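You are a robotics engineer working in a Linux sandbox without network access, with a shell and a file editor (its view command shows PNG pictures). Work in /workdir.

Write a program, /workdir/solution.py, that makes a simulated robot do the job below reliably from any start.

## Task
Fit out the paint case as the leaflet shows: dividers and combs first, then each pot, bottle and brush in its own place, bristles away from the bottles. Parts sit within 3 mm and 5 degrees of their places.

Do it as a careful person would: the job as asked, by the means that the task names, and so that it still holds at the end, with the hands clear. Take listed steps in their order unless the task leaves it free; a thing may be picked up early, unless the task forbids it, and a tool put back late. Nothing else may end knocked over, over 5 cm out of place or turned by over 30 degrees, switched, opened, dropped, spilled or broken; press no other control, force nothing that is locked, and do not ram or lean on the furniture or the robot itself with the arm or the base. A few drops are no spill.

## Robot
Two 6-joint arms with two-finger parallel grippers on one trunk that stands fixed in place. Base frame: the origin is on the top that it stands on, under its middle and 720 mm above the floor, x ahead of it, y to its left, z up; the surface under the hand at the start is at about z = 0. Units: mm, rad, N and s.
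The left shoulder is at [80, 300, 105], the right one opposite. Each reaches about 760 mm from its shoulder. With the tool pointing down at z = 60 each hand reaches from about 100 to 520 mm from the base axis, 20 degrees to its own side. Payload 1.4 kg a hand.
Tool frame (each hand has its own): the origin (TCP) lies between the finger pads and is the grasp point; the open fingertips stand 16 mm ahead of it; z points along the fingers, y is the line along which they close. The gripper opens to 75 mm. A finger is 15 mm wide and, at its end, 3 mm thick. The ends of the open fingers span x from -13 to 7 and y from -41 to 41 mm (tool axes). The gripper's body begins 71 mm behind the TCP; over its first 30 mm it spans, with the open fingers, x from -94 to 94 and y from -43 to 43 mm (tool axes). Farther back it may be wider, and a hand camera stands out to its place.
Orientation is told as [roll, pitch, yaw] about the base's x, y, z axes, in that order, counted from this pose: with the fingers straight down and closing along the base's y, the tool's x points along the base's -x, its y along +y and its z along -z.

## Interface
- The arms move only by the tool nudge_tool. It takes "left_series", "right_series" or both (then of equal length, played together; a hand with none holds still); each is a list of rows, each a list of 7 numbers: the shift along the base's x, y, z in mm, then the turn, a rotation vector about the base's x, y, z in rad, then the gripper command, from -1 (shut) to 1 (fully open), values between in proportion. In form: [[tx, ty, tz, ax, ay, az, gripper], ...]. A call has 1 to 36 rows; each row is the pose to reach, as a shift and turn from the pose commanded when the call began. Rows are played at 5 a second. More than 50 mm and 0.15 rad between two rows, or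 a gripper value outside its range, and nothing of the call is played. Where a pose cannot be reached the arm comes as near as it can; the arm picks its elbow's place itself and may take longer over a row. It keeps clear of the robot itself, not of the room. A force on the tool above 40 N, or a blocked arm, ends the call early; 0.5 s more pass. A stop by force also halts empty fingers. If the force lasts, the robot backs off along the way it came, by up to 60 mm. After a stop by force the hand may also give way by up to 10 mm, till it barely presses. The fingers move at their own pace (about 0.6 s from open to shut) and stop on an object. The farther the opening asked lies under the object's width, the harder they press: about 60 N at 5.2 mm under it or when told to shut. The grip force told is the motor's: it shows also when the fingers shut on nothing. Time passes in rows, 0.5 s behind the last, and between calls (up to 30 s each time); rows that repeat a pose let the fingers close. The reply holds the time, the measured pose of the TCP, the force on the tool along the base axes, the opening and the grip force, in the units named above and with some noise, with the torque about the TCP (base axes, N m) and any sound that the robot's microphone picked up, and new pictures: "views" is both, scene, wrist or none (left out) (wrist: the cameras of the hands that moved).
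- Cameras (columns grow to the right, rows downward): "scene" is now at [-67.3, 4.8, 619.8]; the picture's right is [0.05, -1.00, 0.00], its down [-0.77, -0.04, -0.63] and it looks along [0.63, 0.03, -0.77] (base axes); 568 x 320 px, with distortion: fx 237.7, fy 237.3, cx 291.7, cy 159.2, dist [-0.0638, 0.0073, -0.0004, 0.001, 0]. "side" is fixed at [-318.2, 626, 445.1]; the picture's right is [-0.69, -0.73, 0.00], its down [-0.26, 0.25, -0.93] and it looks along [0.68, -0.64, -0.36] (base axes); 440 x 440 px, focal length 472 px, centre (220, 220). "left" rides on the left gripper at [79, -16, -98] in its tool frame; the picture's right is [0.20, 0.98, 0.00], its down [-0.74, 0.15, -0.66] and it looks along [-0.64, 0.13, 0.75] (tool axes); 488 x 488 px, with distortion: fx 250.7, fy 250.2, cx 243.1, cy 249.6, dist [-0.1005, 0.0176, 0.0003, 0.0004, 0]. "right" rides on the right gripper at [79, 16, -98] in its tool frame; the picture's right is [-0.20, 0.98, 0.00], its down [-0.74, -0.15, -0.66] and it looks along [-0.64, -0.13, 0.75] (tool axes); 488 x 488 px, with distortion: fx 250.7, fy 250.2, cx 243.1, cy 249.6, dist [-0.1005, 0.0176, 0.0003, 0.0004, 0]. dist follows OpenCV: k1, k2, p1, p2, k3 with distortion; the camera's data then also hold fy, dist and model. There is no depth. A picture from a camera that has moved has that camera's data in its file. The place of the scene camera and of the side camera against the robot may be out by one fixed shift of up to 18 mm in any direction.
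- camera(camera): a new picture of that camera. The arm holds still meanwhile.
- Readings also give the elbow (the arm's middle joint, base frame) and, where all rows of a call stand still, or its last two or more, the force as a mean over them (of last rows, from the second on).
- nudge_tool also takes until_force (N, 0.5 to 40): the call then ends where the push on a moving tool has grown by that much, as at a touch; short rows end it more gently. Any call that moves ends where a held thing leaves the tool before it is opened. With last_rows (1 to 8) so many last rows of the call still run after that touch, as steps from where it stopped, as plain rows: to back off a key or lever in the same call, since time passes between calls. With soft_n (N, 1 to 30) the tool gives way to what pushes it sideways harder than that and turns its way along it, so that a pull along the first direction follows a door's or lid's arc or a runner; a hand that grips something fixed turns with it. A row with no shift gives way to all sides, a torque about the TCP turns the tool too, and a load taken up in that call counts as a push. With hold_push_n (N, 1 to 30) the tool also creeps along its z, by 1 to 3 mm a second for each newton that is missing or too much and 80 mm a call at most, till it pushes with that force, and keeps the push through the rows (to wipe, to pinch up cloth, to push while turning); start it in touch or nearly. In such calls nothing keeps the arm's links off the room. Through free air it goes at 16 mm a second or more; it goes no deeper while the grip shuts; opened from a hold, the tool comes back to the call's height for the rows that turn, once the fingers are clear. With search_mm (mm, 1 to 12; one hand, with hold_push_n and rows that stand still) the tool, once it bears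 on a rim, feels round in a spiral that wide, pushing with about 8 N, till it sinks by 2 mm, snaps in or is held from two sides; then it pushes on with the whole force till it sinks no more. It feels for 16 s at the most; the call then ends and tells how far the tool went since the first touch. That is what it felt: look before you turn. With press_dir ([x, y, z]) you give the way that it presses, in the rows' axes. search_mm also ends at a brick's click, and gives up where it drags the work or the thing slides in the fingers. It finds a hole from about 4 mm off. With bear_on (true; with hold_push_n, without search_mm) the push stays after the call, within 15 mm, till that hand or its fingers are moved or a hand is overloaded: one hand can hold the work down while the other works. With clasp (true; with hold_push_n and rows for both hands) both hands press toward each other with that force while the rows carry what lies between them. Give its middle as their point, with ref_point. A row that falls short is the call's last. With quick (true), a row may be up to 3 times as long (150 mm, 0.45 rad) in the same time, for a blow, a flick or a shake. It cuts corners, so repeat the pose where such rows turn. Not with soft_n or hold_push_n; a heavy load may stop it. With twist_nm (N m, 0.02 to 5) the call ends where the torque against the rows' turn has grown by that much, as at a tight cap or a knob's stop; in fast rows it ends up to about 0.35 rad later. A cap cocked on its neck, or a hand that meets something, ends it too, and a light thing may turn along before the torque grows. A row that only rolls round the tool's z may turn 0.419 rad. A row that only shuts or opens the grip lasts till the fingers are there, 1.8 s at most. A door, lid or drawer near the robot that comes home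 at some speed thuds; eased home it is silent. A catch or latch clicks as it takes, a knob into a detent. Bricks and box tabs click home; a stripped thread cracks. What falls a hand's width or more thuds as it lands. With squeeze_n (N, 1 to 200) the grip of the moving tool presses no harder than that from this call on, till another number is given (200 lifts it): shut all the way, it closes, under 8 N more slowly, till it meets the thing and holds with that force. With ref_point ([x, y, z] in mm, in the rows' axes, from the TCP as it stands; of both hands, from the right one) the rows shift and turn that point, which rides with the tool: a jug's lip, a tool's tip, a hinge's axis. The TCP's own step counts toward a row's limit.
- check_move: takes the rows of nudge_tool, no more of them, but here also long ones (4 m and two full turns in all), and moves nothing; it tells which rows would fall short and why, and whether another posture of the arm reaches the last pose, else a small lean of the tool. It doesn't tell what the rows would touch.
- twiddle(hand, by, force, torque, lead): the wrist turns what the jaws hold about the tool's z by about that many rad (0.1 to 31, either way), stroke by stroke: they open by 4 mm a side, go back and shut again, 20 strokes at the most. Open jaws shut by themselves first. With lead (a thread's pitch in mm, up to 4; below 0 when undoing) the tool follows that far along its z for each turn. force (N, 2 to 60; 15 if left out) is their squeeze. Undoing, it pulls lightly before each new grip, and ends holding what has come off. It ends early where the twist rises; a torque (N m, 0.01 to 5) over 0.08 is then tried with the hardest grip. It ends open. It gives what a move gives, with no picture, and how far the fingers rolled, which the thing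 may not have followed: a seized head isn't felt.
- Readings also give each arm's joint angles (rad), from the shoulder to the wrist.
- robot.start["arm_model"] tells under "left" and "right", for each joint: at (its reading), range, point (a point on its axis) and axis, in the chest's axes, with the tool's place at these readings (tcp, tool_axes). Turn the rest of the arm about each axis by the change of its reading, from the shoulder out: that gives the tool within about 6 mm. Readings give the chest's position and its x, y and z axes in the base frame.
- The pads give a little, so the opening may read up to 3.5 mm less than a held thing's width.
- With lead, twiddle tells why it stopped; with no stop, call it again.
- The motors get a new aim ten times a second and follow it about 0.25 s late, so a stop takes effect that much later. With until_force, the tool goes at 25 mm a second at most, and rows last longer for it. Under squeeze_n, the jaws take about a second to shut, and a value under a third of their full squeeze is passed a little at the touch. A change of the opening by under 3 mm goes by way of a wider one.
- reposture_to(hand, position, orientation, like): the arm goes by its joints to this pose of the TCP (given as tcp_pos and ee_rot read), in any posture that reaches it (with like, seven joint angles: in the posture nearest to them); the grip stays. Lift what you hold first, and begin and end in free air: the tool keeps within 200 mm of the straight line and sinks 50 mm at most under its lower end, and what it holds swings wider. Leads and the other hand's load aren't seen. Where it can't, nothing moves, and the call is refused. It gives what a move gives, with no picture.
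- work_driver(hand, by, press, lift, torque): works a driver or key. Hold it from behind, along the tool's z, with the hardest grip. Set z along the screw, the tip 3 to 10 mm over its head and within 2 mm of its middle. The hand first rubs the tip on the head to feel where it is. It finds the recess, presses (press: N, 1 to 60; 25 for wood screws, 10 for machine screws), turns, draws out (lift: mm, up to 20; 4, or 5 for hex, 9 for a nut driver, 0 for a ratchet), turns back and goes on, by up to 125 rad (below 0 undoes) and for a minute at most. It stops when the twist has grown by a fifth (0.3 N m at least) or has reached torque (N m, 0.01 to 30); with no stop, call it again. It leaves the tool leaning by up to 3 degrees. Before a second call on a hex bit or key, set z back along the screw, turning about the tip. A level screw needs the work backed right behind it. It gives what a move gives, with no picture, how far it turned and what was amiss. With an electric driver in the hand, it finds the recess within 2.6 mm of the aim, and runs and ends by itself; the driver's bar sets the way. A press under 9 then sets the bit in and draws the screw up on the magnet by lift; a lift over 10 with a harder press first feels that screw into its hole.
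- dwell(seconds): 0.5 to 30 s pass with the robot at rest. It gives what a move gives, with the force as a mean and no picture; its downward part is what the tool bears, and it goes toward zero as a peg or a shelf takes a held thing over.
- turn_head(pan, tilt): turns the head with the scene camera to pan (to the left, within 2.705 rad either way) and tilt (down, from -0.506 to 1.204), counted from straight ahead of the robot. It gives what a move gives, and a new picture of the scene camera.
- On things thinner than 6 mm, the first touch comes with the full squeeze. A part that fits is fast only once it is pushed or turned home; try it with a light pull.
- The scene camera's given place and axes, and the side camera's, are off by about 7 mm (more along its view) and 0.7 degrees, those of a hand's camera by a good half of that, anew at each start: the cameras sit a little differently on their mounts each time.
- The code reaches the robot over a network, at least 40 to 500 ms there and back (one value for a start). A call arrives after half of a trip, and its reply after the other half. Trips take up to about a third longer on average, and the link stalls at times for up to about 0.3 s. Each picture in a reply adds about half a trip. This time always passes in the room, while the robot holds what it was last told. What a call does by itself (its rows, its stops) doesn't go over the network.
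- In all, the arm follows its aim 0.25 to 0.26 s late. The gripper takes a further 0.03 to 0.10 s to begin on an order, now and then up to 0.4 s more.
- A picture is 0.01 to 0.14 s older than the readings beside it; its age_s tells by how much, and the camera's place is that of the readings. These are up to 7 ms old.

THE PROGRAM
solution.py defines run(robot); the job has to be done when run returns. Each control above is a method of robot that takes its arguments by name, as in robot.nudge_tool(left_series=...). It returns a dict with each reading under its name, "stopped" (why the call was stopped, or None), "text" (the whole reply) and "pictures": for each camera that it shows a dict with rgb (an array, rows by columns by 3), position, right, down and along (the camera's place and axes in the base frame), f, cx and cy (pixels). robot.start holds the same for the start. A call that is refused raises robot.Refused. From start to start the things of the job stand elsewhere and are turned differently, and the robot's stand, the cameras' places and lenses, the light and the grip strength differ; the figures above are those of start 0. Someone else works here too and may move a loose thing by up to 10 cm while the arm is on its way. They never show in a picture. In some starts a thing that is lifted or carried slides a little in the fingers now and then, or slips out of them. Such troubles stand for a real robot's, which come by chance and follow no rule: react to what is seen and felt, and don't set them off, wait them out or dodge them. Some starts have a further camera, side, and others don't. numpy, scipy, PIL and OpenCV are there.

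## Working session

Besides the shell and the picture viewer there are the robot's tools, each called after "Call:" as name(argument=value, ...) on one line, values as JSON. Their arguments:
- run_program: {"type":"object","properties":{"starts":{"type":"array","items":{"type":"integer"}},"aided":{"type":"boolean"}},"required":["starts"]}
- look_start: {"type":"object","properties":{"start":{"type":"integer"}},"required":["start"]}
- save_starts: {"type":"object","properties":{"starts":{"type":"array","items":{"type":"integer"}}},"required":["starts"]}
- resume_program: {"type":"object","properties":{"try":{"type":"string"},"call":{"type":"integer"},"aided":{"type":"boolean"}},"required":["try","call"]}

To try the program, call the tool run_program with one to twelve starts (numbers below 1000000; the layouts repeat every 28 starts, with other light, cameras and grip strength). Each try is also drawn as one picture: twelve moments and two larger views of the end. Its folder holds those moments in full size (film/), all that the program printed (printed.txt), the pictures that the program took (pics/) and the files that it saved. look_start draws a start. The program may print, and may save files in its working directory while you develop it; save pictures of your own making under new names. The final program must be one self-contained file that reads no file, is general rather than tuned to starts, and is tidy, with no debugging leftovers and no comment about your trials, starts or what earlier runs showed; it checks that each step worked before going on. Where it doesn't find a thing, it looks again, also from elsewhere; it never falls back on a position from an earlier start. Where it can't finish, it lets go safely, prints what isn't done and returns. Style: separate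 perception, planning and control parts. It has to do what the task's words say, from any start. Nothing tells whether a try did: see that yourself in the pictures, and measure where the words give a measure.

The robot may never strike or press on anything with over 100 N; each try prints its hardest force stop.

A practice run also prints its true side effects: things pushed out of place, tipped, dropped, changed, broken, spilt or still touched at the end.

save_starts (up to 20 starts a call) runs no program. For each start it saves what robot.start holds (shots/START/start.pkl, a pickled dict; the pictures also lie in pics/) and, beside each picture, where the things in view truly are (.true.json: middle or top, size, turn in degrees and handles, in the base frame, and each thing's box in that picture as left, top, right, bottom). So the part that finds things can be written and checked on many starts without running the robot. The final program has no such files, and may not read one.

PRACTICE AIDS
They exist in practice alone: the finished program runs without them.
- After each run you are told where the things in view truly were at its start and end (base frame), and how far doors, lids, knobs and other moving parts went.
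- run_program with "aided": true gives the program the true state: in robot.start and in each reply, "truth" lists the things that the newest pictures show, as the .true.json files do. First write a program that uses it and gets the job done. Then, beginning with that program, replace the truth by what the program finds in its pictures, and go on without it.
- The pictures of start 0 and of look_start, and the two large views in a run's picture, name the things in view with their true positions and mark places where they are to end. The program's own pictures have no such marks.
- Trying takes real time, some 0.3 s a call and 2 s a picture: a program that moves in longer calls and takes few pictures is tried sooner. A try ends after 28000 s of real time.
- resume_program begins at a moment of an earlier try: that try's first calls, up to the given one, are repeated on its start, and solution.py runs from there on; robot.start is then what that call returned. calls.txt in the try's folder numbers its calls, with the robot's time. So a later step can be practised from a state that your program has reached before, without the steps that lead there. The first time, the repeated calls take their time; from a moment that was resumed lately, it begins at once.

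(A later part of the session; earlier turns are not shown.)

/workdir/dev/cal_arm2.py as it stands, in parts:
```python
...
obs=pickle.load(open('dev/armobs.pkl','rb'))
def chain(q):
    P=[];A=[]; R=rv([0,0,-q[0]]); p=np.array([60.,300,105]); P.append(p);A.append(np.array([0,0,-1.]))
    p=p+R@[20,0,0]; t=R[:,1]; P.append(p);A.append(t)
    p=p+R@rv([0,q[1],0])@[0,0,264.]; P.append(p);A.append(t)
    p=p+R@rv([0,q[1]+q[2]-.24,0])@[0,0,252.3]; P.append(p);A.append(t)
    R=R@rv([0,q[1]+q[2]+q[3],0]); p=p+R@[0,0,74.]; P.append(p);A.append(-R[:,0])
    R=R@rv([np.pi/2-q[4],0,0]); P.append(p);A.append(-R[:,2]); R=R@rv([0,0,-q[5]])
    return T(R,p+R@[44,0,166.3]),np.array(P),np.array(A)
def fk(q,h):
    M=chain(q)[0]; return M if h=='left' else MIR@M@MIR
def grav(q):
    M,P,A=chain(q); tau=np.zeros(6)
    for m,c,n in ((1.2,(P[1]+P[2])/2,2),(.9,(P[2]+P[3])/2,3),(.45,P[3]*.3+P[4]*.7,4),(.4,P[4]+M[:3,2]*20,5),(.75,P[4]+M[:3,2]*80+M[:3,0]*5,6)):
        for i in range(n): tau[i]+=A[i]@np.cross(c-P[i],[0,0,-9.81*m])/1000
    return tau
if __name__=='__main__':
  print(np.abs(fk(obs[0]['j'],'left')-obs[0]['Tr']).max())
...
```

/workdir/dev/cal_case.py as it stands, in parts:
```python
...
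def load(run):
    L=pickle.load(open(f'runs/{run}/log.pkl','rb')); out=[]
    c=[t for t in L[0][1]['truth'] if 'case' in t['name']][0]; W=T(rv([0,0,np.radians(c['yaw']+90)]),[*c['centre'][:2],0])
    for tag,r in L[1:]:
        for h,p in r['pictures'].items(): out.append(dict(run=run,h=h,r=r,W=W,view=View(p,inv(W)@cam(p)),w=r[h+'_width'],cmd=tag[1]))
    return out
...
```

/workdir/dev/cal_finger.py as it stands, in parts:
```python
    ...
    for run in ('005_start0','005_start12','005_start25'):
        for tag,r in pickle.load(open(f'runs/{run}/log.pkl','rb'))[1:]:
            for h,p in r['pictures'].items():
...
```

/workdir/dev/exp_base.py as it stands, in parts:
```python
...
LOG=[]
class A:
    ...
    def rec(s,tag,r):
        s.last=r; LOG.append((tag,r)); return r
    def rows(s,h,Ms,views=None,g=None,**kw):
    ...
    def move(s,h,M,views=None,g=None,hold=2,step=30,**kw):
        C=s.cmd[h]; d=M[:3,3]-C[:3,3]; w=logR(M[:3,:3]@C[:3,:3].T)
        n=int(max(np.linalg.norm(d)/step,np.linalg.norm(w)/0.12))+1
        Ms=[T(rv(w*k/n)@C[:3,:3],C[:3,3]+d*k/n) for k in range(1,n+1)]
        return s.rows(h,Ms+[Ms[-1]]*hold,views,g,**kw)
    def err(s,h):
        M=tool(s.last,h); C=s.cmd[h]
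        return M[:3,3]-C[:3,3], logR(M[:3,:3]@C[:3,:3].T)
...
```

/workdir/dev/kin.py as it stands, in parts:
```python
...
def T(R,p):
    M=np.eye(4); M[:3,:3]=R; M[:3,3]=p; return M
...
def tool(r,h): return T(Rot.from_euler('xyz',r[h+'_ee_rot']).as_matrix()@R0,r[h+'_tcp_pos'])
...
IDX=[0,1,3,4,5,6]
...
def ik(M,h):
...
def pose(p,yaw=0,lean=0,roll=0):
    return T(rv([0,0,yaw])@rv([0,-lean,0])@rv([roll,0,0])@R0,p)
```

View /workdir/v/a.png

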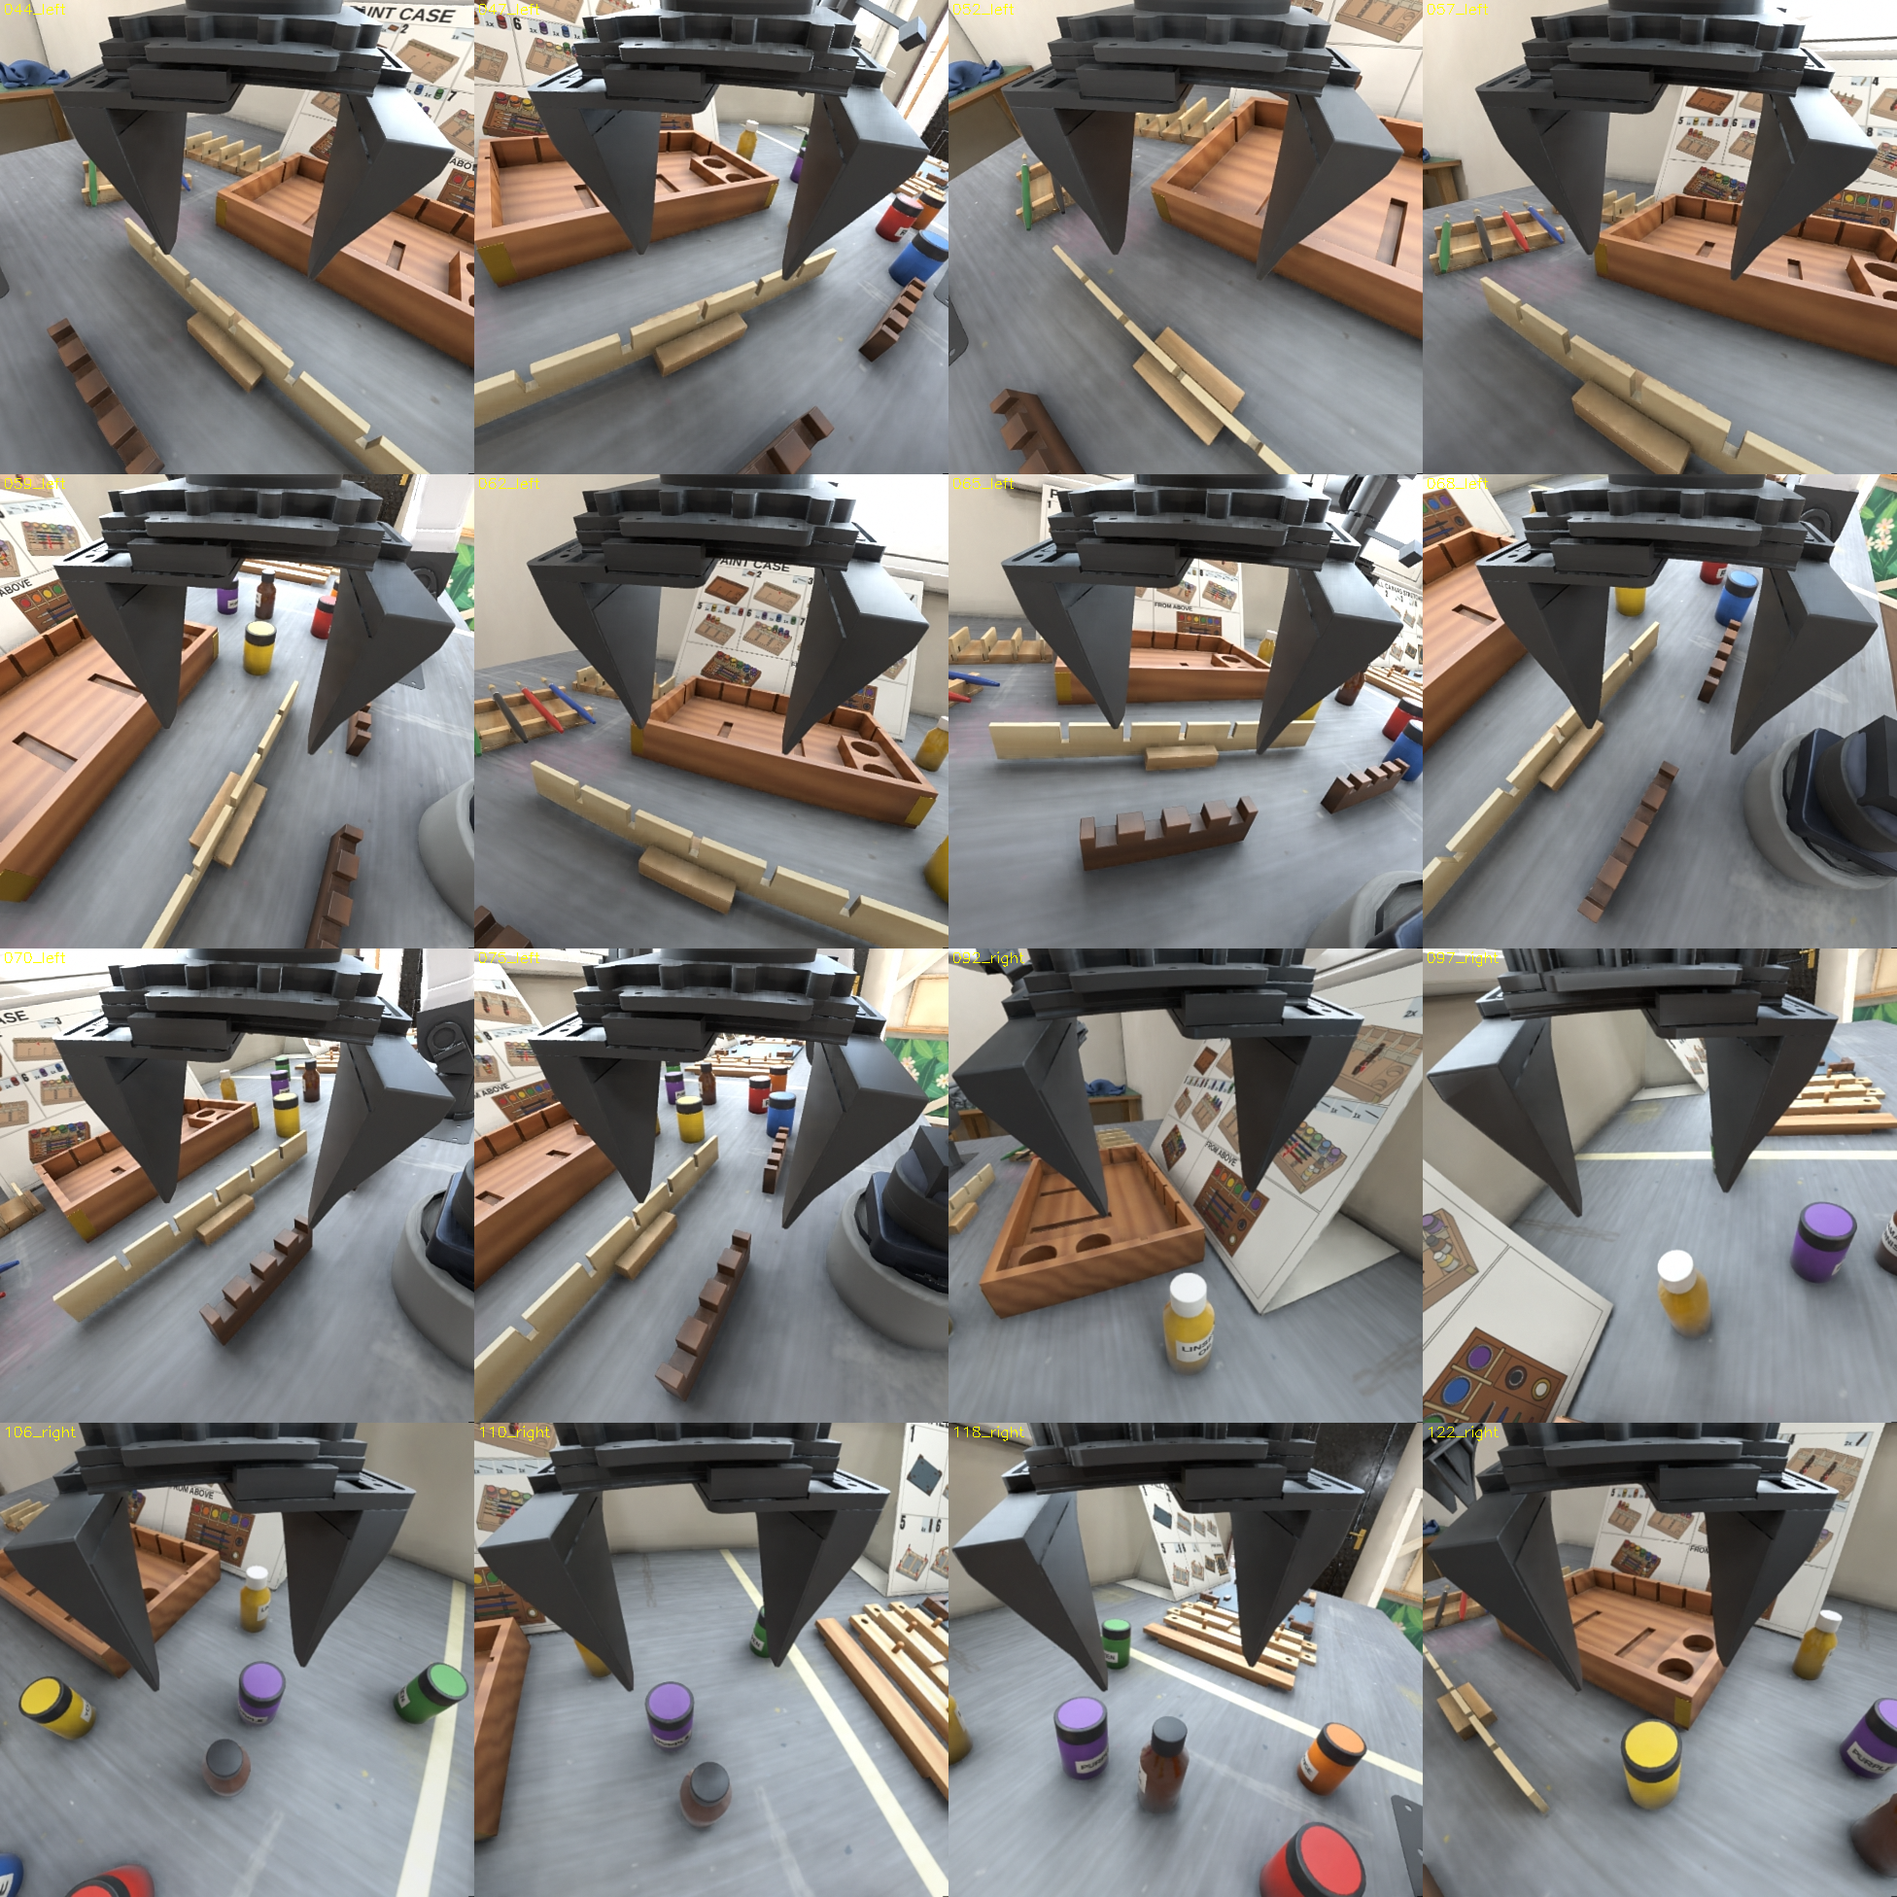

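```bash
cd /workdir; cat dev/kin.py dev/exp_base.py > solution.py; cat >> solution.py <<'E'
def run(robot):
    a=A(robot); h='left'; out=open('o.txt','w')
    def pr(tag):
        r=a.last; e,w=a.err(h)
        print(tag,'t',r['time'],'cmd',a.cmd[h][:3,3],'pos',np.array(r[h+'_tcp_pos']),'e',e,'w',w*57.3,'F',r[h+'_contact_force'],r.get(h+'_mean force'),r['stopped'],file=out,flush=True)
    a.move(h,pose([330,200,110],0,.0),g=-1); a.move(h,pose([235,165,60],0,0)); pr('above')
    for z in list(range(40,-21,-3))+list(range(-14,41,6)):
        a.move(h,pose([235,165,z],0,0),hold=2); pr('down')
    # touch with until_force
    for uf in (2,4,8):
        a.move(h,pose([235,165,45],0,0),hold=2); pr('up')
        r=a.rows(h,[pose([235,165,45-4*k],0,0) for k in range(1,18)],until_force=uf); pr('uf%d'%uf); print(r['text'],file=out)
        r=robot.nudge_tool(left_series=[[0,0,0,0,0,0,-1]]*3); a.rec('still',r); pr('still')
        a.cmd[h]=tool(r,h)
        r=a.rows(h,[a.cmd[h]@T(np.eye(3),[0,0,-20])]*4); pr('up20')
    # push case front wall
    a.move(h,pose([255,60,100],0,0)); a.move(h,pose([255,60,40],0,0),'wrist')
    for x in range(258,320,3):
        a.move(h,pose([x,60,40],0,0),hold=2); pr('push')
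    a.move(h,pose([255,60,40],0,0),'wrist'); a.move(h,pose([255,60,110],0,0),'both')
    pickle.dump(LOG,open('log.pkl','wb'))
E
```

```text
(no output)
```

Call:
run_program(starts=[0], aided=true)

```text
start 0: the program ran to its end; ended at 90 s after 70 calls; force stops 0; side effects: none; picture: runs/007_start0/film.png
truly, at the start (base frame, mm): wooden paint case middle [383.0, 7.0, 22.0], turned -88.0 degrees; long divider middle [189.0, 43.0, 20.0], turned -93.0 degrees; short divider middle [426.0, 330.0, 20.0], turned -84.0 degrees; short divider middle [430.0, 294.0, 20.0], turned -84.0 degrees; short divider middle [434.0, 258.0, 20.0], turned -84.0 degrees; short divider middle [438.0, 222.0, 20.0], turned -84.0 degrees; short divider middle [443.0, 187.0, 20.0], turned -84.0 degrees; brush comb middle [111.0, 72.0, 15.0], turned -2.0 degrees; brush comb middle [112.0, -105.0, 15.0], turned 3.0 degrees; red paint pot middle [178.0, -274.0, 28.0], turned -89.0 degrees; orange paint pot middle [167.0, -374.0, 28.0], turned 99.0 degrees; yellow paint pot middle [239.0, -142.0, 28.0], turned 76.0 degrees; green paint pot middle [427.0, -404.0, 28.0], turned 171.0 degrees; blue paint pot middle [126.0, -194.0, 28.0], turned 4.0 degrees; purple paint pot middle [345.0, -276.0, 28.0], turned -94.0 degrees; oil bottle middle [436.0, -216.0, 37.0], turned 24.0 degrees
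truly, at the end (base frame, mm): wooden paint case middle [399.0, 7.0, 22.0], turned -92.0 degrees; long divider middle [189.0, 43.0, 20.0], turned -93.0 degrees; short divider middle [426.0, 330.0, 20.0], turned -84.0 degrees; short divider middle [430.0, 294.0, 20.0], turned -84.0 degrees; short divider middle [434.0, 258.0, 20.0], turned -84.0 degrees; short divider middle [438.0, 222.0, 20.0], turned -84.0 degrees; short divider middle [443.0, 187.0, 20.0], turned -84.0 degrees; brush comb middle [111.0, 72.0, 15.0], turned -2.0 degrees; brush comb middle [112.0, -105.0, 15.0], turned 3.0 degrees; red paint pot middle [178.0, -274.0, 28.0], turned -89.0 degrees; orange paint pot middle [167.0, -374.0, 28.0], turned 99.0 degrees; yellow paint pot middle [239.0, -142.0, 28.0], turned 76.0 degrees; green paint pot middle [427.0, -404.0, 28.0], turned 171.0 degrees; blue paint pot middle [126.0, -194.0, 28.0], turned 4.0 degrees; purple paint pot middle [345.0, -276.0, 28.0], turned -94.0 degrees; oil bottle middle [436.0, -216.0, 37.0], turned 24.0 degrees
!! stopped in row 10 (left hand): the force on the tool changed by as much as was asked; the commanded pose now lies on the row's line, as far along as the tool got []
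!! stopped in row 10 (left hand): the force on the tool changed by as much as was asked; the commanded pose now lies on the row's line, as far along as the tool got []
!! stopped in row 11 (left hand): the force on the tool changed by as much as was asked; the commanded pose now lies on the row's line, as far along as the tool got []
```

```bash
cd /workdir; cut -c1-260 runs/007_start0/o.txt | sed 's/stopped in row.*//' | grep -v '^right\|^chest\|^head'
```

```text
above t 3.6 cmd [235. 165.  60.] pos [235.4 163.9  60.2] e [ 0.4 -1.1  0.2] w [-0.4    0.517 -0.285] F [1.5, 0.0, 0.3] [0.39, -0.15, 0.21] None
down t 4.7 cmd [235. 165.  40.] pos [236.4 163.5  43.3] e [ 1.4 -1.5  3.3] w [-0.803 -0.285 -0.231] F [0.4, -0.5, 0.4] [0.02, 0.16, 0.48] None
down t 5.9 cmd [235. 165.  37.] pos [235.8 163.4  39.7] e [ 0.8 -1.6  2.7] w [-0.688 -0.113 -0.287] F [0.2, -0.9, 0.4] [-0.18, 0.1, 0.34] None
down t 7.1 cmd [235. 165.  34.] pos [235.4 163.6  37.1] e [ 0.4 -1.4  3.1] w [-0.803 -0.17  -0.288] F [0.3, 1.0, 0.4] [0.3, -0.19, 0.17] None
down t 8.3 cmd [235. 165.  31.] pos [235.7 163.4  33.6] e [ 0.7 -1.6  2.6] w [-0.688 -0.113 -0.287] F [0.0, -0.1, 0.4] [0.3, -0.03, 0.05] None
down t 9.4 cmd [235. 165.  28.] pos [236.  163.3  30.9] e [ 1.  -1.7  2.9] w [-0.803 -0.227 -0.288] F [0.3, 0.6, 1.3] [0.16, 0.42, 0.38] None
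down t 10.6 cmd [235. 165.  25.] pos [235.5 163.3  28.3] e [ 0.5 -1.7  3.3] w [-0.688 -0.17  -0.288] F [-0.2, 0.4, -0.5] [0.27, 0.16, 0.24] None
down t 11.8 cmd [235. 165.  22.] pos [236.1 163.   25. ] e [ 1.1 -2.   3. ] w [-0.688 -0.17  -0.288] F [0.1, -0.2, 0.3] [0.03, -0.07, 0.41] None
down t 13.0 cmd [235. 165.  19.] pos [235.8 163.1  22.2] e [ 0.8 -1.9  3.2] w [-0.688 -0.17  -0.288] F [-0.5, 1.3, 0.0] [0.15, 0.22, 0.47] None
down t 14.1 cmd [235. 165.  16.] pos [235.5 163.   19.3] e [ 0.5 -2.   3.3] w [-0.688 -0.17  -0.288] F [-0.9, 0.2, 0.2] [-0.09, 0.03, 0.14] None
down t 15.3 cmd [235. 165.  13.] pos [236.  163.3  16.8] e [ 1.  -1.7  3.8] w [-0.688 -0.171 -0.173] F [-0.6, 0.7, -1.1] [0.15, 0.11, 0.26] None
down t 16.5 cmd [235. 165.  10.] pos [236.  163.1  16.6] e [ 1.  -1.9  6.6] w [-0.688 -0.17  -0.288] F [-0.3, 0.0, 5.6] [0.4, -0.21, 4.47] None
down t 17.7 cmd [235. 165.   7.] pos [236.  163.   16.4] e [ 1.  -2.   9.4] w [-0.688 -0.17  -0.288] F [0.3, 1.0, 8.2] [0.32, 0.84, 8.64] None
down t 18.8 cmd [235. 165.   4.] pos [236.  163.   16.3] e [ 1.  -2.  12.3] w [-0.688 -0.17  -0.288] F [0.5, 0.5, 10.8] [0.63, 0.58, 11.11] None
down t 20.0 cmd [235. 165.   1.] pos [235.8 162.8  15.9] e [ 0.8 -2.2 14.9] w [-0.688 -0.17  -0.288] F [1.1, 0.5, 13.6] [0.6, 0.81, 14.33] None
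down t 21.2 cmd [235. 165.  -2.] pos [236.  163.   15.8] e [ 1.  -2.  17.8] w [-0.688 -0.171 -0.173] F [0.4, 1.3, 16.2] [0.31, 1.19, 17.05] None
down t 22.4 cmd [235. 165.  -5.] pos [236.1 163.3  15.6] e [ 1.1 -1.7 20.6] w [-0.688 -0.171 -0.116] F [0.7, 0.5, 19.9] [0.83, 0.91, 19.43] None
down t 23.5 cmd [235. 165.  -8.] pos [235.9 162.9  15.5] e [ 0.9 -2.1 23.5] w [-0.802 -0.171 -0.173] F [0.4, 0.5, 21.1] [0.58, 1.25, 21.87] None
down t 24.7 cmd [235. 165. -11.] pos [236.  162.7  15.3] e [ 1.  -2.3 26.3] w [-0.803 -0.285 -0.174] F [-0.1, 1.2, 23.6] [0.63, 1.84, 24.41] None
down t 25.9 cmd [235. 165. -14.] pos [235.5 162.8  14.9] e [ 0.5 -2.2 28.9] w [-0.917 -0.17  -0.288] F [0.6, 1.5, 27.0] [0.13, 1.96, 26.86] None
down t 27.1 cmd [235. 165. -17.] pos [234.1 163.9  13.4] e [-0.9 -1.1 30.4] w [-0.802  0.231 -0.228] F [0.5, 1.4, 27.8] [-0.11, 2.39, 28.27] None
down t 28.2 cmd [235. 165. -20.] pos [233.3 164.   12. ] e [-1.7 -1.  32. ] w [-0.686  0.517 -0.283] F [0.8, 1.3, 29.4] [0.22, 2.75, 30.34] None
down t 29.4 cmd [235. 165. -14.] pos [235.6 163.   15. ] e [ 0.6 -2.  29. ] w [-1.089 -0.226 -0.289] F [0.4, 2.0, 26.9] [0.52, 2.62, 26.61] None
down t 30.6 cmd [235. 165.  -8.] pos [235.8 163.1  15.4] e [ 0.8 -1.9 23.4] w [-1.089 -0.226 -0.289] F [0.3, 2.0, 21.1] [0.99, 0.92, 21.12] None
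down t 31.8 cmd [235. 165.  -2.] pos [235.7 162.9  15.8] e [ 0.7 -2.1 17.8] w [-1.089 -0.226 -0.289] F [0.5, 2.4, 16.9] [0.58, 1.75, 16.66] None
down t 32.9 cmd [235. 165.   4.] pos [235.7 163.   16.1] e [ 0.7 -2.  12.1] w [-1.089 -0.226 -0.289] F [0.6, 1.6, 11.5] [0.31, 0.49, 11.3] None
down t 34.1 cmd [235. 165.  10.] pos [235.7 163.1  16.2] e [ 0.7 -1.9  6.2] w [-1.089 -0.226 -0.289] F [-0.6, 1.0, 5.3] [-0.04, 0.24, 5.84] None
down t 35.3 cmd [235. 165.  16.] pos [235.3 163.3  16.5] e [ 0.3 -1.7  0.5] w [-0.917 -0.228 -0.174] F [-0.1, 0.9, 1.2] [0.1, -0.06, 1.27] None
down t 36.4 cmd [235. 165.  22.] pos [232.4 165.8  19.5] e [-2.6  0.8 -2.5] w [-0.228  0.688 -0.171] F [-0.6, 0.2, -0.1] [-0.51, 0.25, -0.73] None
down t 37.6 cmd [235. 165.  28.] pos [232.9 165.4  25. ] e [-2.1  0.4 -3. ] w [-0.056  0.802 -0.171] F [0.1, 0.4, -0.3] [0.25, 0.3, -0.6] None
down t 38.8 cmd [235. 165.  34.] pos [232.5 165.1  30.9] e [-2.5  0.1 -3.1] w [-0.055  0.802 -0.286] F [0.1, -1.0, 0.4] [0.44, -0.15, -0.5] None
down t 40.0 cmd [235. 165.  40.] pos [232.9 165.2  36.8] e [-2.1  0.2 -3.2] w [-0.171  0.802 -0.171] F [-0.5, -0.2, 0.1] [0.21, 0.24, -0.48] None
up t 41.1 cmd [235. 165.  45.] pos [232.4 165.4  41.3] e [-2.6  0.4 -3.7] w [-0.055  0.917 -0.286] F [0.4, 0.8, -0.1] [-0.06, -0.11, -0.64] None
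uf2 t 43.6 cmd [235. 165. -23.] pos [234.4 163.7  17.2] e [-0.6 -1.3 40.2] w [-0.458  0.058 -0.229] F [0.2, -0.1, 0.0] None 
time: 43.6
left_tcp_pos: [234.4, 163.7, 17.2]
left_ee_rot: [-0.008, 0.001, -0.004]
left_contact_force: [0.2, -0.1, 0.0]
left_ft_torque: [-0.02, 0.01, -0.02]
left_width: 0.2
left_grasp_force: 45.3
left_joint angles: [0.553, 0.04, 0.0, 2.229, 0.869, 1.562, 0.55]
left_elbow: [86.8, 281.7, 367.8]
left joints allow a turn about the tool's z of: [2.793, -1.571]

still t 44.8 cmd [235. 165. -23.] pos [234.5 164.3  17.1] e [-0.5 -0.7 40.1] w [-0.286  0.115 -0.172] F [-0.6, -0.1, -0.3] [-0.31, 0.33, -0.05] None
up20 t 46.2 cmd [234.54 164.4   37.1 ] pos [232.1 166.2  33.9] e [-2.44  1.8  -3.2 ] w [ 0.403  0.686 -0.061] F [-0.5, -0.2, -0.3] [-0.21, 0.35, -0.39] None
up t 47.4 cmd [235. 165.  45.] pos [232.8 166.   41.5] e [-2.2  1.  -3.5] w [0.228 0.573 0.171] F [0.2, 0.0, -0.5] [0.26, -0.45, -0.86] None
uf4 t 49.9 cmd [235. 165. -23.] pos [236.  163.7  16.6] e [ 1.  -1.3 39.6] w [-0.286 -0.287  0.228] F [0.2, -0.3, 1.2] None 
time: 49.9
left_tcp_pos: [236.0, 163.7, 16.6]
left_ee_rot: [-0.005, -0.005, 0.004]
left_contact_force: [0.2, -0.3, 1.2]
left_ft_torque: [0.0, -0.01, 0.0]
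left_width: 0.2
left_grasp_force: 45.4
left_joint angles: [0.553, 0.04, 0.0, 2.229, 0.866, 1.569, 0.555]
left_elbow: [84.6, 284.6, 367.2]
left joints allow a turn about the tool's z of: [2.793, -1.571]

still t 51.1 cmd [235. 165. -23.] pos [236.1 164.   16.7] e [ 1.1 -1.  39.7] w [-0.286 -0.287  0.286] F [0.3, 0.0, 0.0] [0.03, 0.07, 0.23] None
up20 t 52.4 cmd [236.    164.099  36.7  ] pos [232.8 165.9  33.2] e [-3.2    1.801 -3.5  ] w [ 0.683  1.092 -0.06 ] F [-1.1, -0.4, 0.0] [0.08, 0.06, -0.5] None
up t 53.6 cmd [235. 165.  45.] pos [232.  167.2  42.1] e [-3.   2.2 -2.9] w [ 0.401  0.802 -0.003] F [0.9, -0.5, -0.1] [-0.39, 0.57, -0.83] None
uf8 t 56.3 cmd [235. 165. -23.] pos [233.6 166.4  17.4] e [-1.4  1.4 40.4] w [ 0.229  0.286 -0.001] F [-0.4, 0.4, 0.2] None 
time: 56.3
left_tcp_pos: [233.6, 166.4, 17.4]
left_ee_rot: [0.004, 0.005, 0.0]
left_contact_force: [-0.4, 0.4, 0.2]
left_ft_torque: [0.03, 0.06, 0.01]
left_width: 0.2
left_grasp_force: 44.7
left_joint angles: [0.552, 0.04, 0.0, 2.229, 0.88, 1.571, 0.552]
left_elbow: [84.9, 283.6, 369.2]
left joints allow a turn about the tool's z of: [2.793, -1.571]

still t 57.5 cmd [235. 165. -23.] pos [233.1 166.2  17. ] e [-1.9  1.2 40. ] w [ 0.287  0.401 -0.116] F [0.0, 1.2, 0.2] [-0.47, 0.21, 0.19] None
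up20 t 58.9 cmd [233.24  166.1    36.999] pos [231.6 167.8  32.7] e [-1.64   1.7   -4.299] w [ 0.517  0.687 -0.007] F [0.4, -0.6, -0.9] [-0.13, 0.01, -0.51] None
push t 63.6 cmd [258.  60.  40.] pos [257.2  59.9  41. ] e [-0.8 -0.1  1. ] w [-0.114  0.058 -0.229] F [-0.6, -0.1, 0.5] [-0.61, 0.31, -0.42] None
push t 64.8 cmd [261.  60.  40.] pos [258.9  60.1  39.5] e [-2.1  0.1 -0.5] w [ 0.115  0.286 -0.115] F [-1.0, 0.1, -0.7] [-1.23, 0.53, -0.43] None
push t 66.0 cmd [264.  60.  40.] pos [261.9  59.4  40.5] e [-2.1 -0.6  0.5] w [-0.115  0.115 -0.057] F [-0.9, 0.1, -0.4] [-1.17, 0.33, -0.33] None
push t 67.2 cmd [267.  60.  40.] pos [262.3  59.7  40.7] e [-4.7 -0.3  0.7] w [ 0.231  0.458 -0.402] F [-2.0, -0.5, 0.0] [-2.29, 0.33, -0.55] None
push t 68.3 cmd [270.  60.  40.] pos [262.7  60.2  40.9] e [-7.3  0.2  0.9] w [ 0.175  0.973 -0.403] F [-2.9, -0.3, -0.1] [-2.5, -0.11, -0.13] None
push t 69.5 cmd [273.  60.  40.] pos [264.3  60.7  41.7] e [-8.7  0.7  1.7] w [ 0.288  1.318 -0.118] F [-2.5, -0.1, 0.0] [-2.48, 0.26, -0.05] None
push t 70.7 cmd [276.  60.  40.] pos [265.8  61.5  42.4] e [-10.2   1.5   2.4] w [ 0.345  1.719 -0.12 ] F [-3.5, -0.3, 0.5] [-3.04, -0.03, 0.53] None
push t 71.9 cmd [279.  60.  40.] pos [267.1  62.   42.8] e [-11.9   2.    2.8] w [ 0.52   2.119 -0.239] F [-3.2, 0.6, 0.6] [-3.23, 0.42, 0.95] None
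push t 73.1 cmd [282.  60.  40.] pos [268.4  62.2  43.3] e [-13.6   2.2   3.3] w [ 0.576  2.291 -0.183] F [-3.6, 0.6, 1.0] [-3.47, 0.9, 0.8] None
push t 74.2 cmd [285.  60.  40.] pos [270.8  63.1  44.2] e [-14.2   3.1   4.2] w [ 0.637  2.577 -0.301] F [-3.7, 1.5, 2.2] [-3.56, 0.51, 1.61] None
push t 75.4 cmd [288.  60.  40.] pos [272.1  63.1  44.7] e [-15.9   3.1   4.7] w [ 0.809  2.92  -0.307] F [-3.7, -0.5, 1.3] [-3.98, 0.22, 1.59] None
push t 76.6 cmd [291.  60.  40.] pos [273.8  63.7  45.1] e [-17.2   3.7   5.1] w [ 0.925  3.206 -0.312] F [-4.3, 1.3, 2.3] [-4.29, 0.92, 2.47] None
push t 77.8 cmd [294.  60.  40.] pos [276.   63.9  45.8] e [-18.    3.9   5.8] w [ 0.925  3.378 -0.313] F [-4.5, 0.6, 1.1] [-3.94, 0.95, 2.45] None
push t 78.9 cmd [297.  60.  40.] pos [278.   64.3  46.2] e [-19.    4.3   6.2] w [ 0.929  3.607 -0.43 ] F [-3.9, 0.5, 3.3] [-4.08, 0.99, 2.73] None
push t 80.1 cmd [300.  60.  40.] pos [279.6  64.4  46.8] e [-20.4   4.4   6.8] w [ 0.93   3.721 -0.431] F [-4.8, 0.5, 2.8] [-4.35, 0.51, 2.38] None
push t 81.3 cmd [303.  60.  40.] pos [282.1  65.   47.3] e [-20.9   5.    7.3] w [ 1.102  4.007 -0.439] F [-4.4, 0.6, 2.4] [-4.35, 0.78, 3.32] None
push t 82.5 cmd [306.  60.  40.] pos [284.4  65.3  47.9] e [-21.6   5.3   7.9] w [ 1.102  4.064 -0.44 ] F [-4.8, 0.5, 3.7] [-4.76, 0.83, 2.86] None
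push t 83.7 cmd [309.  60.  40.] pos [286.3  65.6  48.5] e [-22.7   5.6   8.5] w [ 1.218  4.408 -0.447] F [-4.4, 0.5, 3.4] [-4.83, 0.88, 3.39] None
push t 84.8 cmd [312.  60.  40.] pos [289.3  65.8  48.9] e [-22.7   5.8   8.9] w [ 1.218  4.465 -0.448] F [-4.6, 0.3, 3.8] [-4.97, 0.71, 4.19] None
push t 86.0 cmd [315.  60.  40.] pos [291.4  65.8  49.6] e [-23.6   5.8   9.6] w [ 1.219  4.58  -0.449] F [-4.3, 1.3, 4.8] [-5.16, 0.94, 3.96] None
push t 87.2 cmd [318.  60.  40.] pos [292.9  66.   49.9] e [-25.1   6.    9.9] w [ 1.224  4.693 -0.565] F [-5.7, 1.0, 4.4] [-5.23, 0.7, 3.98] None
```

```bash
cd /workdir
cat > dev/stiff.py <<'E'
import sys; sys.path.insert(0,'dev')
from vis import *
import pickle
src=open('dev/cal_arm2.py').read(); exec(src[src.index('def chain'):src.index("if __name__")])
np.set_printoptions(precision=3,suppress=True,linewidth=200)
D=[];TA=[];G=[]
for run in sys.argv[1:]:
  for tag,r in pickle.load(open(f'runs/{run}/log.pkl','rb'))[1:]:
    if not isinstance(tag,tuple) or r['stopped'] or 'reach' in r['text']: continue
    h,C=tag
    if h+'_mean force' not in r or h!='left': continue
    M=tool(r,h); q=ik(M,h); qc=ik(C,h); _,P,A=chain(q)
    F=np.array(r[h+'_mean force']); Tq=np.array(r[h+'_ft_torque'])
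    tau=np.einsum('ij,ij->i',A,np.cross(M[:3,3]-P,F)/1000+Tq)
    D.append(qc-q); TA.append(-tau); G.append(grav(q))
D=np.array(D);TA=np.array(TA);G=np.array(G)
for j in range(6):
    k=np.polyfit(D[:,j],TA[:,j],1); print(j,k,np.std(TA[:,j]-np.polyval(k,D[:,j])),D[:,j].min(),D[:,j].max())
if len(sys.argv)==2:
  for d,t in list(zip(D,TA))[::3]: print(d*1000,t)
E
python dev/stiff.py 007_start0; python dev/stiff.py 005_start0 006_start0;  python dev/stiff.py 005_start12 005_start12; python dev/stiff.py 005_start25 005_start25
```

```text
0 [63.148  0.007] 0.1491074185023625 -0.015177602070535312 0.004649729928757673
1 [78.746 -0.079] 0.5247395166977487 -0.013189050621348453 0.07176335813226864
2 [75.364  0.069] 0.35957600578115184 -0.01350539799895123 0.06773727152786613
3 [10.192 -0.05 ] 0.19934859639916477 -0.14097135125757898 0.009207060666904354
4 [16.554 -0.066] 0.08098184928402705 -0.0014180343699838893 0.03499274456097723
5 [0.67  0.019] 0.03292700420553621 -0.008904522828934835 0.010678414322517149
[  0.491 -10.963   4.342   1.121   5.895   7.493] [ 0.034 -0.046  0.208  0.22   0.014 -0.032]
[ 1.557  5.055  6.684 -3.8    9.218  6.532] [ 0.023  0.064  0.009 -0.053  0.004 -0.026]
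[ 2.066  7.579  5.424 -2.322  9.894  7.041] [ 0.086  0.045  0.021 -0.059 -0.048  0.028]
[ 0.229  7.057  7.204 -5.456  8.687  5.209] [ 0.039  0.077  0.076 -0.033 -0.044  0.029]
[  0.636  13.302  15.86  -20.36    8.691   5.616] [ 0.048  0.953  1.023 -0.038  0.084 -0.041]
[ -0.762  30.419  35.13  -56.734   8.678   4.218] [ 0.225  2.94   2.801 -0.445  0.156  0.029]
[  1.153  50.503  53.002 -93.648  10.384   4.123] [ 0.299  4.499  4.212 -0.705  0.155  0.044]
[   3.02    69.52    63.497 -129.174   14.044    6.965] [ 0.401  5.61   4.922 -1.268  0.245  0.09 ]
[  3.762  53.953  49.064 -89.765  14.191   8.706] [ 0.297  4.362  4.241 -0.564  0.151  0.026]
[  3.559  17.555   9.739 -14.039  14.189   8.503] [ 0.017  1.211  1.112 -0.19   0.121  0.026]
[ 1.871 -9.094 -6.4    4.062  8.142  4.911] [ 0.076 -0.078 -0.058  0.074 -0.077  0.024]
[ 1.215 -9.278 -9.386  5.511  9.165  6.268] [-0.027 -0.09  -0.087  0.064  0.007 -0.004]
[ -0.817 -13.189  -5.227  -4.056  -0.154   0.236] [ 0.011 -0.103 -0.09   0.023  0.     0.013]
[ 3.682  5.935 -9.498  6.367  2.853 10.678] [ 0.007 -0.043 -0.313 -0.258 -0.023  0.06 ]
[-3.269  0.303 -3.412 -1.859  2.076 -1.258] [-0.21  -0.206 -0.484 -0.285  0.053  0.043]
[-10.198   6.463  -8.306 -12.544   9.54   -3.104] [-0.652 -0.091 -0.51  -0.351  0.254  0.024]
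[-10.455   8.356  -7.391 -34.248  18.502  -5.981] [-0.692  0.137 -0.606 -0.648  0.307  0.027]
[-12.822  11.108  -6.804 -51.636  23.6    -6.906] [-0.916  0.319 -0.596 -0.772  0.471  0.031]
[-12.848  14.235  -8.212 -64.17   29.062  -4.499] [-0.726  0.644 -0.541 -0.965  0.353  0.022]
[-13.566  18.194  -9.348 -75.48   31.027  -4.857] [-0.911  0.682 -0.63  -1.074  0.447  0.016]
[-13.559  19.017  -6.4   -87.962  34.138  -4.432] [-0.961  0.982 -0.559 -1.269  0.505  0.011]
[  3.184 -10.149 -13.505   7.387   3.517   3.276] [ 0.119 -0.122 -0.075  0.063 -0.066  0.022]
0 [10.744  0.022] 0.06501983348152258 -0.004298596430471258 0.006205952099481604
1 [-12.677  -0.043] 0.09276743484813793 -0.014426249503091904 0.01853311959886128
2 [30.554  0.019] 0.20576896266375125 -0.018066536425527024 0.013373284655537665
3 [-3.378 -0.054] 0.2621732626136185 -0.011214644953978725 0.011750104374949943
4 [ 1.577 -0.021] 0.037572831145339686 -0.010087354759607203 0.012873036103440816
5 [1.935 0.002] 0.03444241302500132 -0.00997972519664847 0.012657925743936538
0 [7.928 0.038] 0.09809857398646099 -0.009286156260085499 0.005101716377002408
1 [-8.151 -0.052] 0.15641401280546877 -0.019626928279334432 0.012604885740454708
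2 [11.024 -0.083] 0.3558491022306407 -0.013674964815141966 0.027176540467664045
3 [ 0.137 -0.067] 0.26993720263110943 -0.010694108174147177 0.012498593379871803
4 [ 2.459 -0.014] 0.03682468032812108 -0.009283989504055068 0.00974060653359432
5 [1.69  0.008] 0.03585648752531368 -0.011620476245173317 0.014546522234727577Traceback (most recent call last):
  File "/workdir/dev/stiff.py", line 15, in <module>
    D.append(qc-q); TA.append(-tau); G.append(grav(q))
             ~~^~
TypeError: unsupported operand type(s) for -: 'NoneType' and 'float'
```

```bash
cd /workdir; python - <<'E'
s=open('dev/cal_arm2.py').read()
open('dev/exp_base.py','a').write(s[s.index('def chain'):s.index("if __name__")])
E
cat dev/kin.py dev/exp_base.py > solution.py; cat >> solution.py <<'E'
def run(robot):
    a=A(robot); h='left'; out=open('o.txt','w'); rng=np.random.default_rng(0)
    a.move(h,pose([380,200,140],0,.3),g=-.5)
    base=pose([400,100,105],0,.35); a.move(h,base); q0=ik(base,h)
    def rep(name,fn,n=10):
        E=[];Q=[]
        for k in range(n):
            q=q0+rng.normal(0,.003,6); r=a.rows(h,[fk(x,h) for x in fn(q)]); e,w=a.err(h); E.append(np.r_[e,w*57.3]); Q.append((ik(tool(r,h),h)-q)*1000)
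        print(name,'mean',np.mean(E,0),'sd',np.std(E,0),'\n   q',np.mean(Q,0),np.std(Q,0),file=out,flush=True)
    s=np.array([1,-1,-1,1,1,1.])
    rep('still',lambda q:[q]*3,6)
    rep('app3',lambda q:[q+s*d for d in (.03,.03,.015,0,0,0)])
    rep('app_slow',lambda q:[q+s*d for d in (.03,.03,.02,.012,.009,.006,.004,.002,0,0,0)])
    rep('app_neg',lambda q:[q-s*d for d in (.03,.03,.02,.012,.009,.006,.004,.002,0,0,0)])
    rep('dith1',lambda q:[q+s*.03*(1-k/14)*(-1)**k for k in range(14)]+[q]*2)
    rep('dith2',lambda q:[q+s*.02*(1-k/20)*(-1)**(k//2) for k in range(20)]+[q]*2)
    rep('dith3',lambda q:[q+s*.016*(1-k/34)*(-1)**k for k in range(34)]+[q]*2)
    for k in range(24):
        r=a.rows(h,[fk(q0+s*.001*k,h)]*2); print(k,(ik(tool(r,h),h)-q0)*1000*s,(np.array(r[h+'_joint angles'])[IDX]-q0)*1000*s,file=out)
E
```

```text
(no output)
```

Call:
run_program(starts=[0,12], aided=true)

```text
start 0: the program ran to its end; ended at 273 s after 92 calls; force stops 0; side effects: none; picture: runs/008_start0/film.png
truly, at the start (base frame, mm): wooden paint case middle [383.0, 7.0, 22.0], turned -88.0 degrees; long divider middle [189.0, 43.0, 20.0], turned -93.0 degrees; short divider middle [426.0, 330.0, 20.0], turned -84.0 degrees; short divider middle [430.0, 294.0, 20.0], turned -84.0 degrees; short divider middle [434.0, 258.0, 20.0], turned -84.0 degrees; short divider middle [438.0, 222.0, 20.0], turned -84.0 degrees; short divider middle [443.0, 187.0, 20.0], turned -84.0 degrees; brush comb middle [111.0, 72.0, 15.0], turned -2.0 degrees; brush comb middle [112.0, -105.0, 15.0], turned 3.0 degrees; red paint pot middle [178.0, -274.0, 28.0], turned -89.0 degrees; orange paint pot middle [167.0, -374.0, 28.0], turned 99.0 degrees; yellow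 paint pot middle [239.0, -142.0, 28.0], turned 76.0 degrees; green paint pot middle [427.0, -404.0, 28.0], turned 171.0 degrees; blue paint pot middle [126.0, -194.0, 28.0], turned 4.0 degrees; purple paint pot middle [345.0, -276.0, 28.0], turned -94.0 degrees; oil bottle middle [436.0, -216.0, 37.0], turned 24.0 degrees
truly, at the end (base frame, mm): wooden paint case middle [383.0, 7.0, 22.0], turned -88.0 degrees; long divider middle [189.0, 43.0, 20.0], turned -93.0 degrees; short divider middle [426.0, 330.0, 20.0], turned -84.0 degrees; short divider middle [430.0, 294.0, 20.0], turned -84.0 degrees; short divider middle [434.0, 258.0, 20.0], turned -84.0 degrees; short divider middle [438.0, 222.0, 20.0], turned -84.0 degrees; short divider middle [443.0, 187.0, 20.0], turned -84.0 degrees; brush comb middle [111.0, 72.0, 15.0], turned -2.0 degrees; brush comb middle [112.0, -105.0, 15.0], turned 3.0 degrees; red paint pot middle [178.0, -274.0, 28.0], turned -89.0 degrees; orange paint pot middle [167.0, -374.0, 28.0], turned 99.0 degrees; yellow paint pot middle [239.0, -142.0, 28.0], turned 76.0 degrees; green paint pot middle [427.0, -404.0, 28.0], turned 171.0 degrees; blue paint pot middle [126.0, -194.0, 28.0], turned 4.0 degrees; purple paint pot middle [345.0, -276.0, 28.0], turned -94.0 degrees; oil bottle middle [436.0, -216.0, 37.0], turned 24.0 degrees

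start 12: the program ran to its end; ended at 291 s after 92 calls; force stops 0; side effects: none; picture: runs/008_start12/film.png
truly, at the start (base frame, mm): wooden paint case middle [371.0, 0.0, 22.0], turned -90.0 degrees; long divider middle [156.0, -43.0, 20.0], turned -93.0 degrees; short divider middle [489.0, 371.0, 20.0], turned -97.0 degrees; short divider middle [485.0, 335.0, 20.0], turned -97.0 degrees; short divider middle [481.0, 300.0, 20.0], turned -97.0 degrees; short divider middle [476.0, 264.0, 20.0], turned -97.0 degrees; short divider middle [472.0, 228.0, 20.0], turned -97.0 degrees; brush comb middle [253.0, 9.0, 15.0], turned -1.0 degrees; brush comb middle [42.0, -103.0, 15.0], turned -9.0 degrees; red paint pot middle [294.0, -347.0, 28.0], turned 163.0 degrees; orange paint pot middle [227.0, -180.0, 28.0], turned -87.0 degrees; yellow paint pot middle [208.0, -403.0, 28.0], turned 15.0 degrees; green paint pot middle [171.0, -240.0, 28.0], turned -62.0 degrees; blue paint pot middle [164.0, -328.0, 28.0], turned 153.0 degrees; purple paint pot middle [339.0, -283.0, 28.0], turned -160.0 degrees; oil bottle middle [459.0, -208.0, 37.0], turned -179.0 degrees
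truly, at the end (base frame, mm): wooden paint case middle [371.0, 0.0, 22.0], turned -90.0 degrees; long divider middle [156.0, -43.0, 20.0], turned -93.0 degrees; short divider middle [489.0, 371.0, 20.0], turned -97.0 degrees; short divider middle [485.0, 335.0, 20.0], turned -97.0 degrees; short divider middle [481.0, 300.0, 20.0], turned -97.0 degrees; short divider middle [476.0, 264.0, 20.0], turned -97.0 degrees; short divider middle [472.0, 228.0, 20.0], turned -97.0 degrees; brush comb middle [253.0, 9.0, 15.0], turned -1.0 degrees; brush comb middle [42.0, -103.0, 15.0], turned -9.0 degrees; red paint pot middle [294.0, -347.0, 28.0], turned 163.0 degrees; orange paint pot middle [227.0, -180.0, 28.0], turned -87.0 degrees; yellow paint pot middle [208.0, -403.0, 28.0], turned 15.0 degrees; green paint pot middle [171.0, -240.0, 28.0], turned -62.0 degrees; blue paint pot middle [164.0, -328.0, 28.0], turned 153.0 degrees; purple paint pot middle [339.0, -283.0, 28.0], turned -160.0 degrees; oil bottle middle [459.0, -208.0, 37.0], turned -179.0 degrees
```

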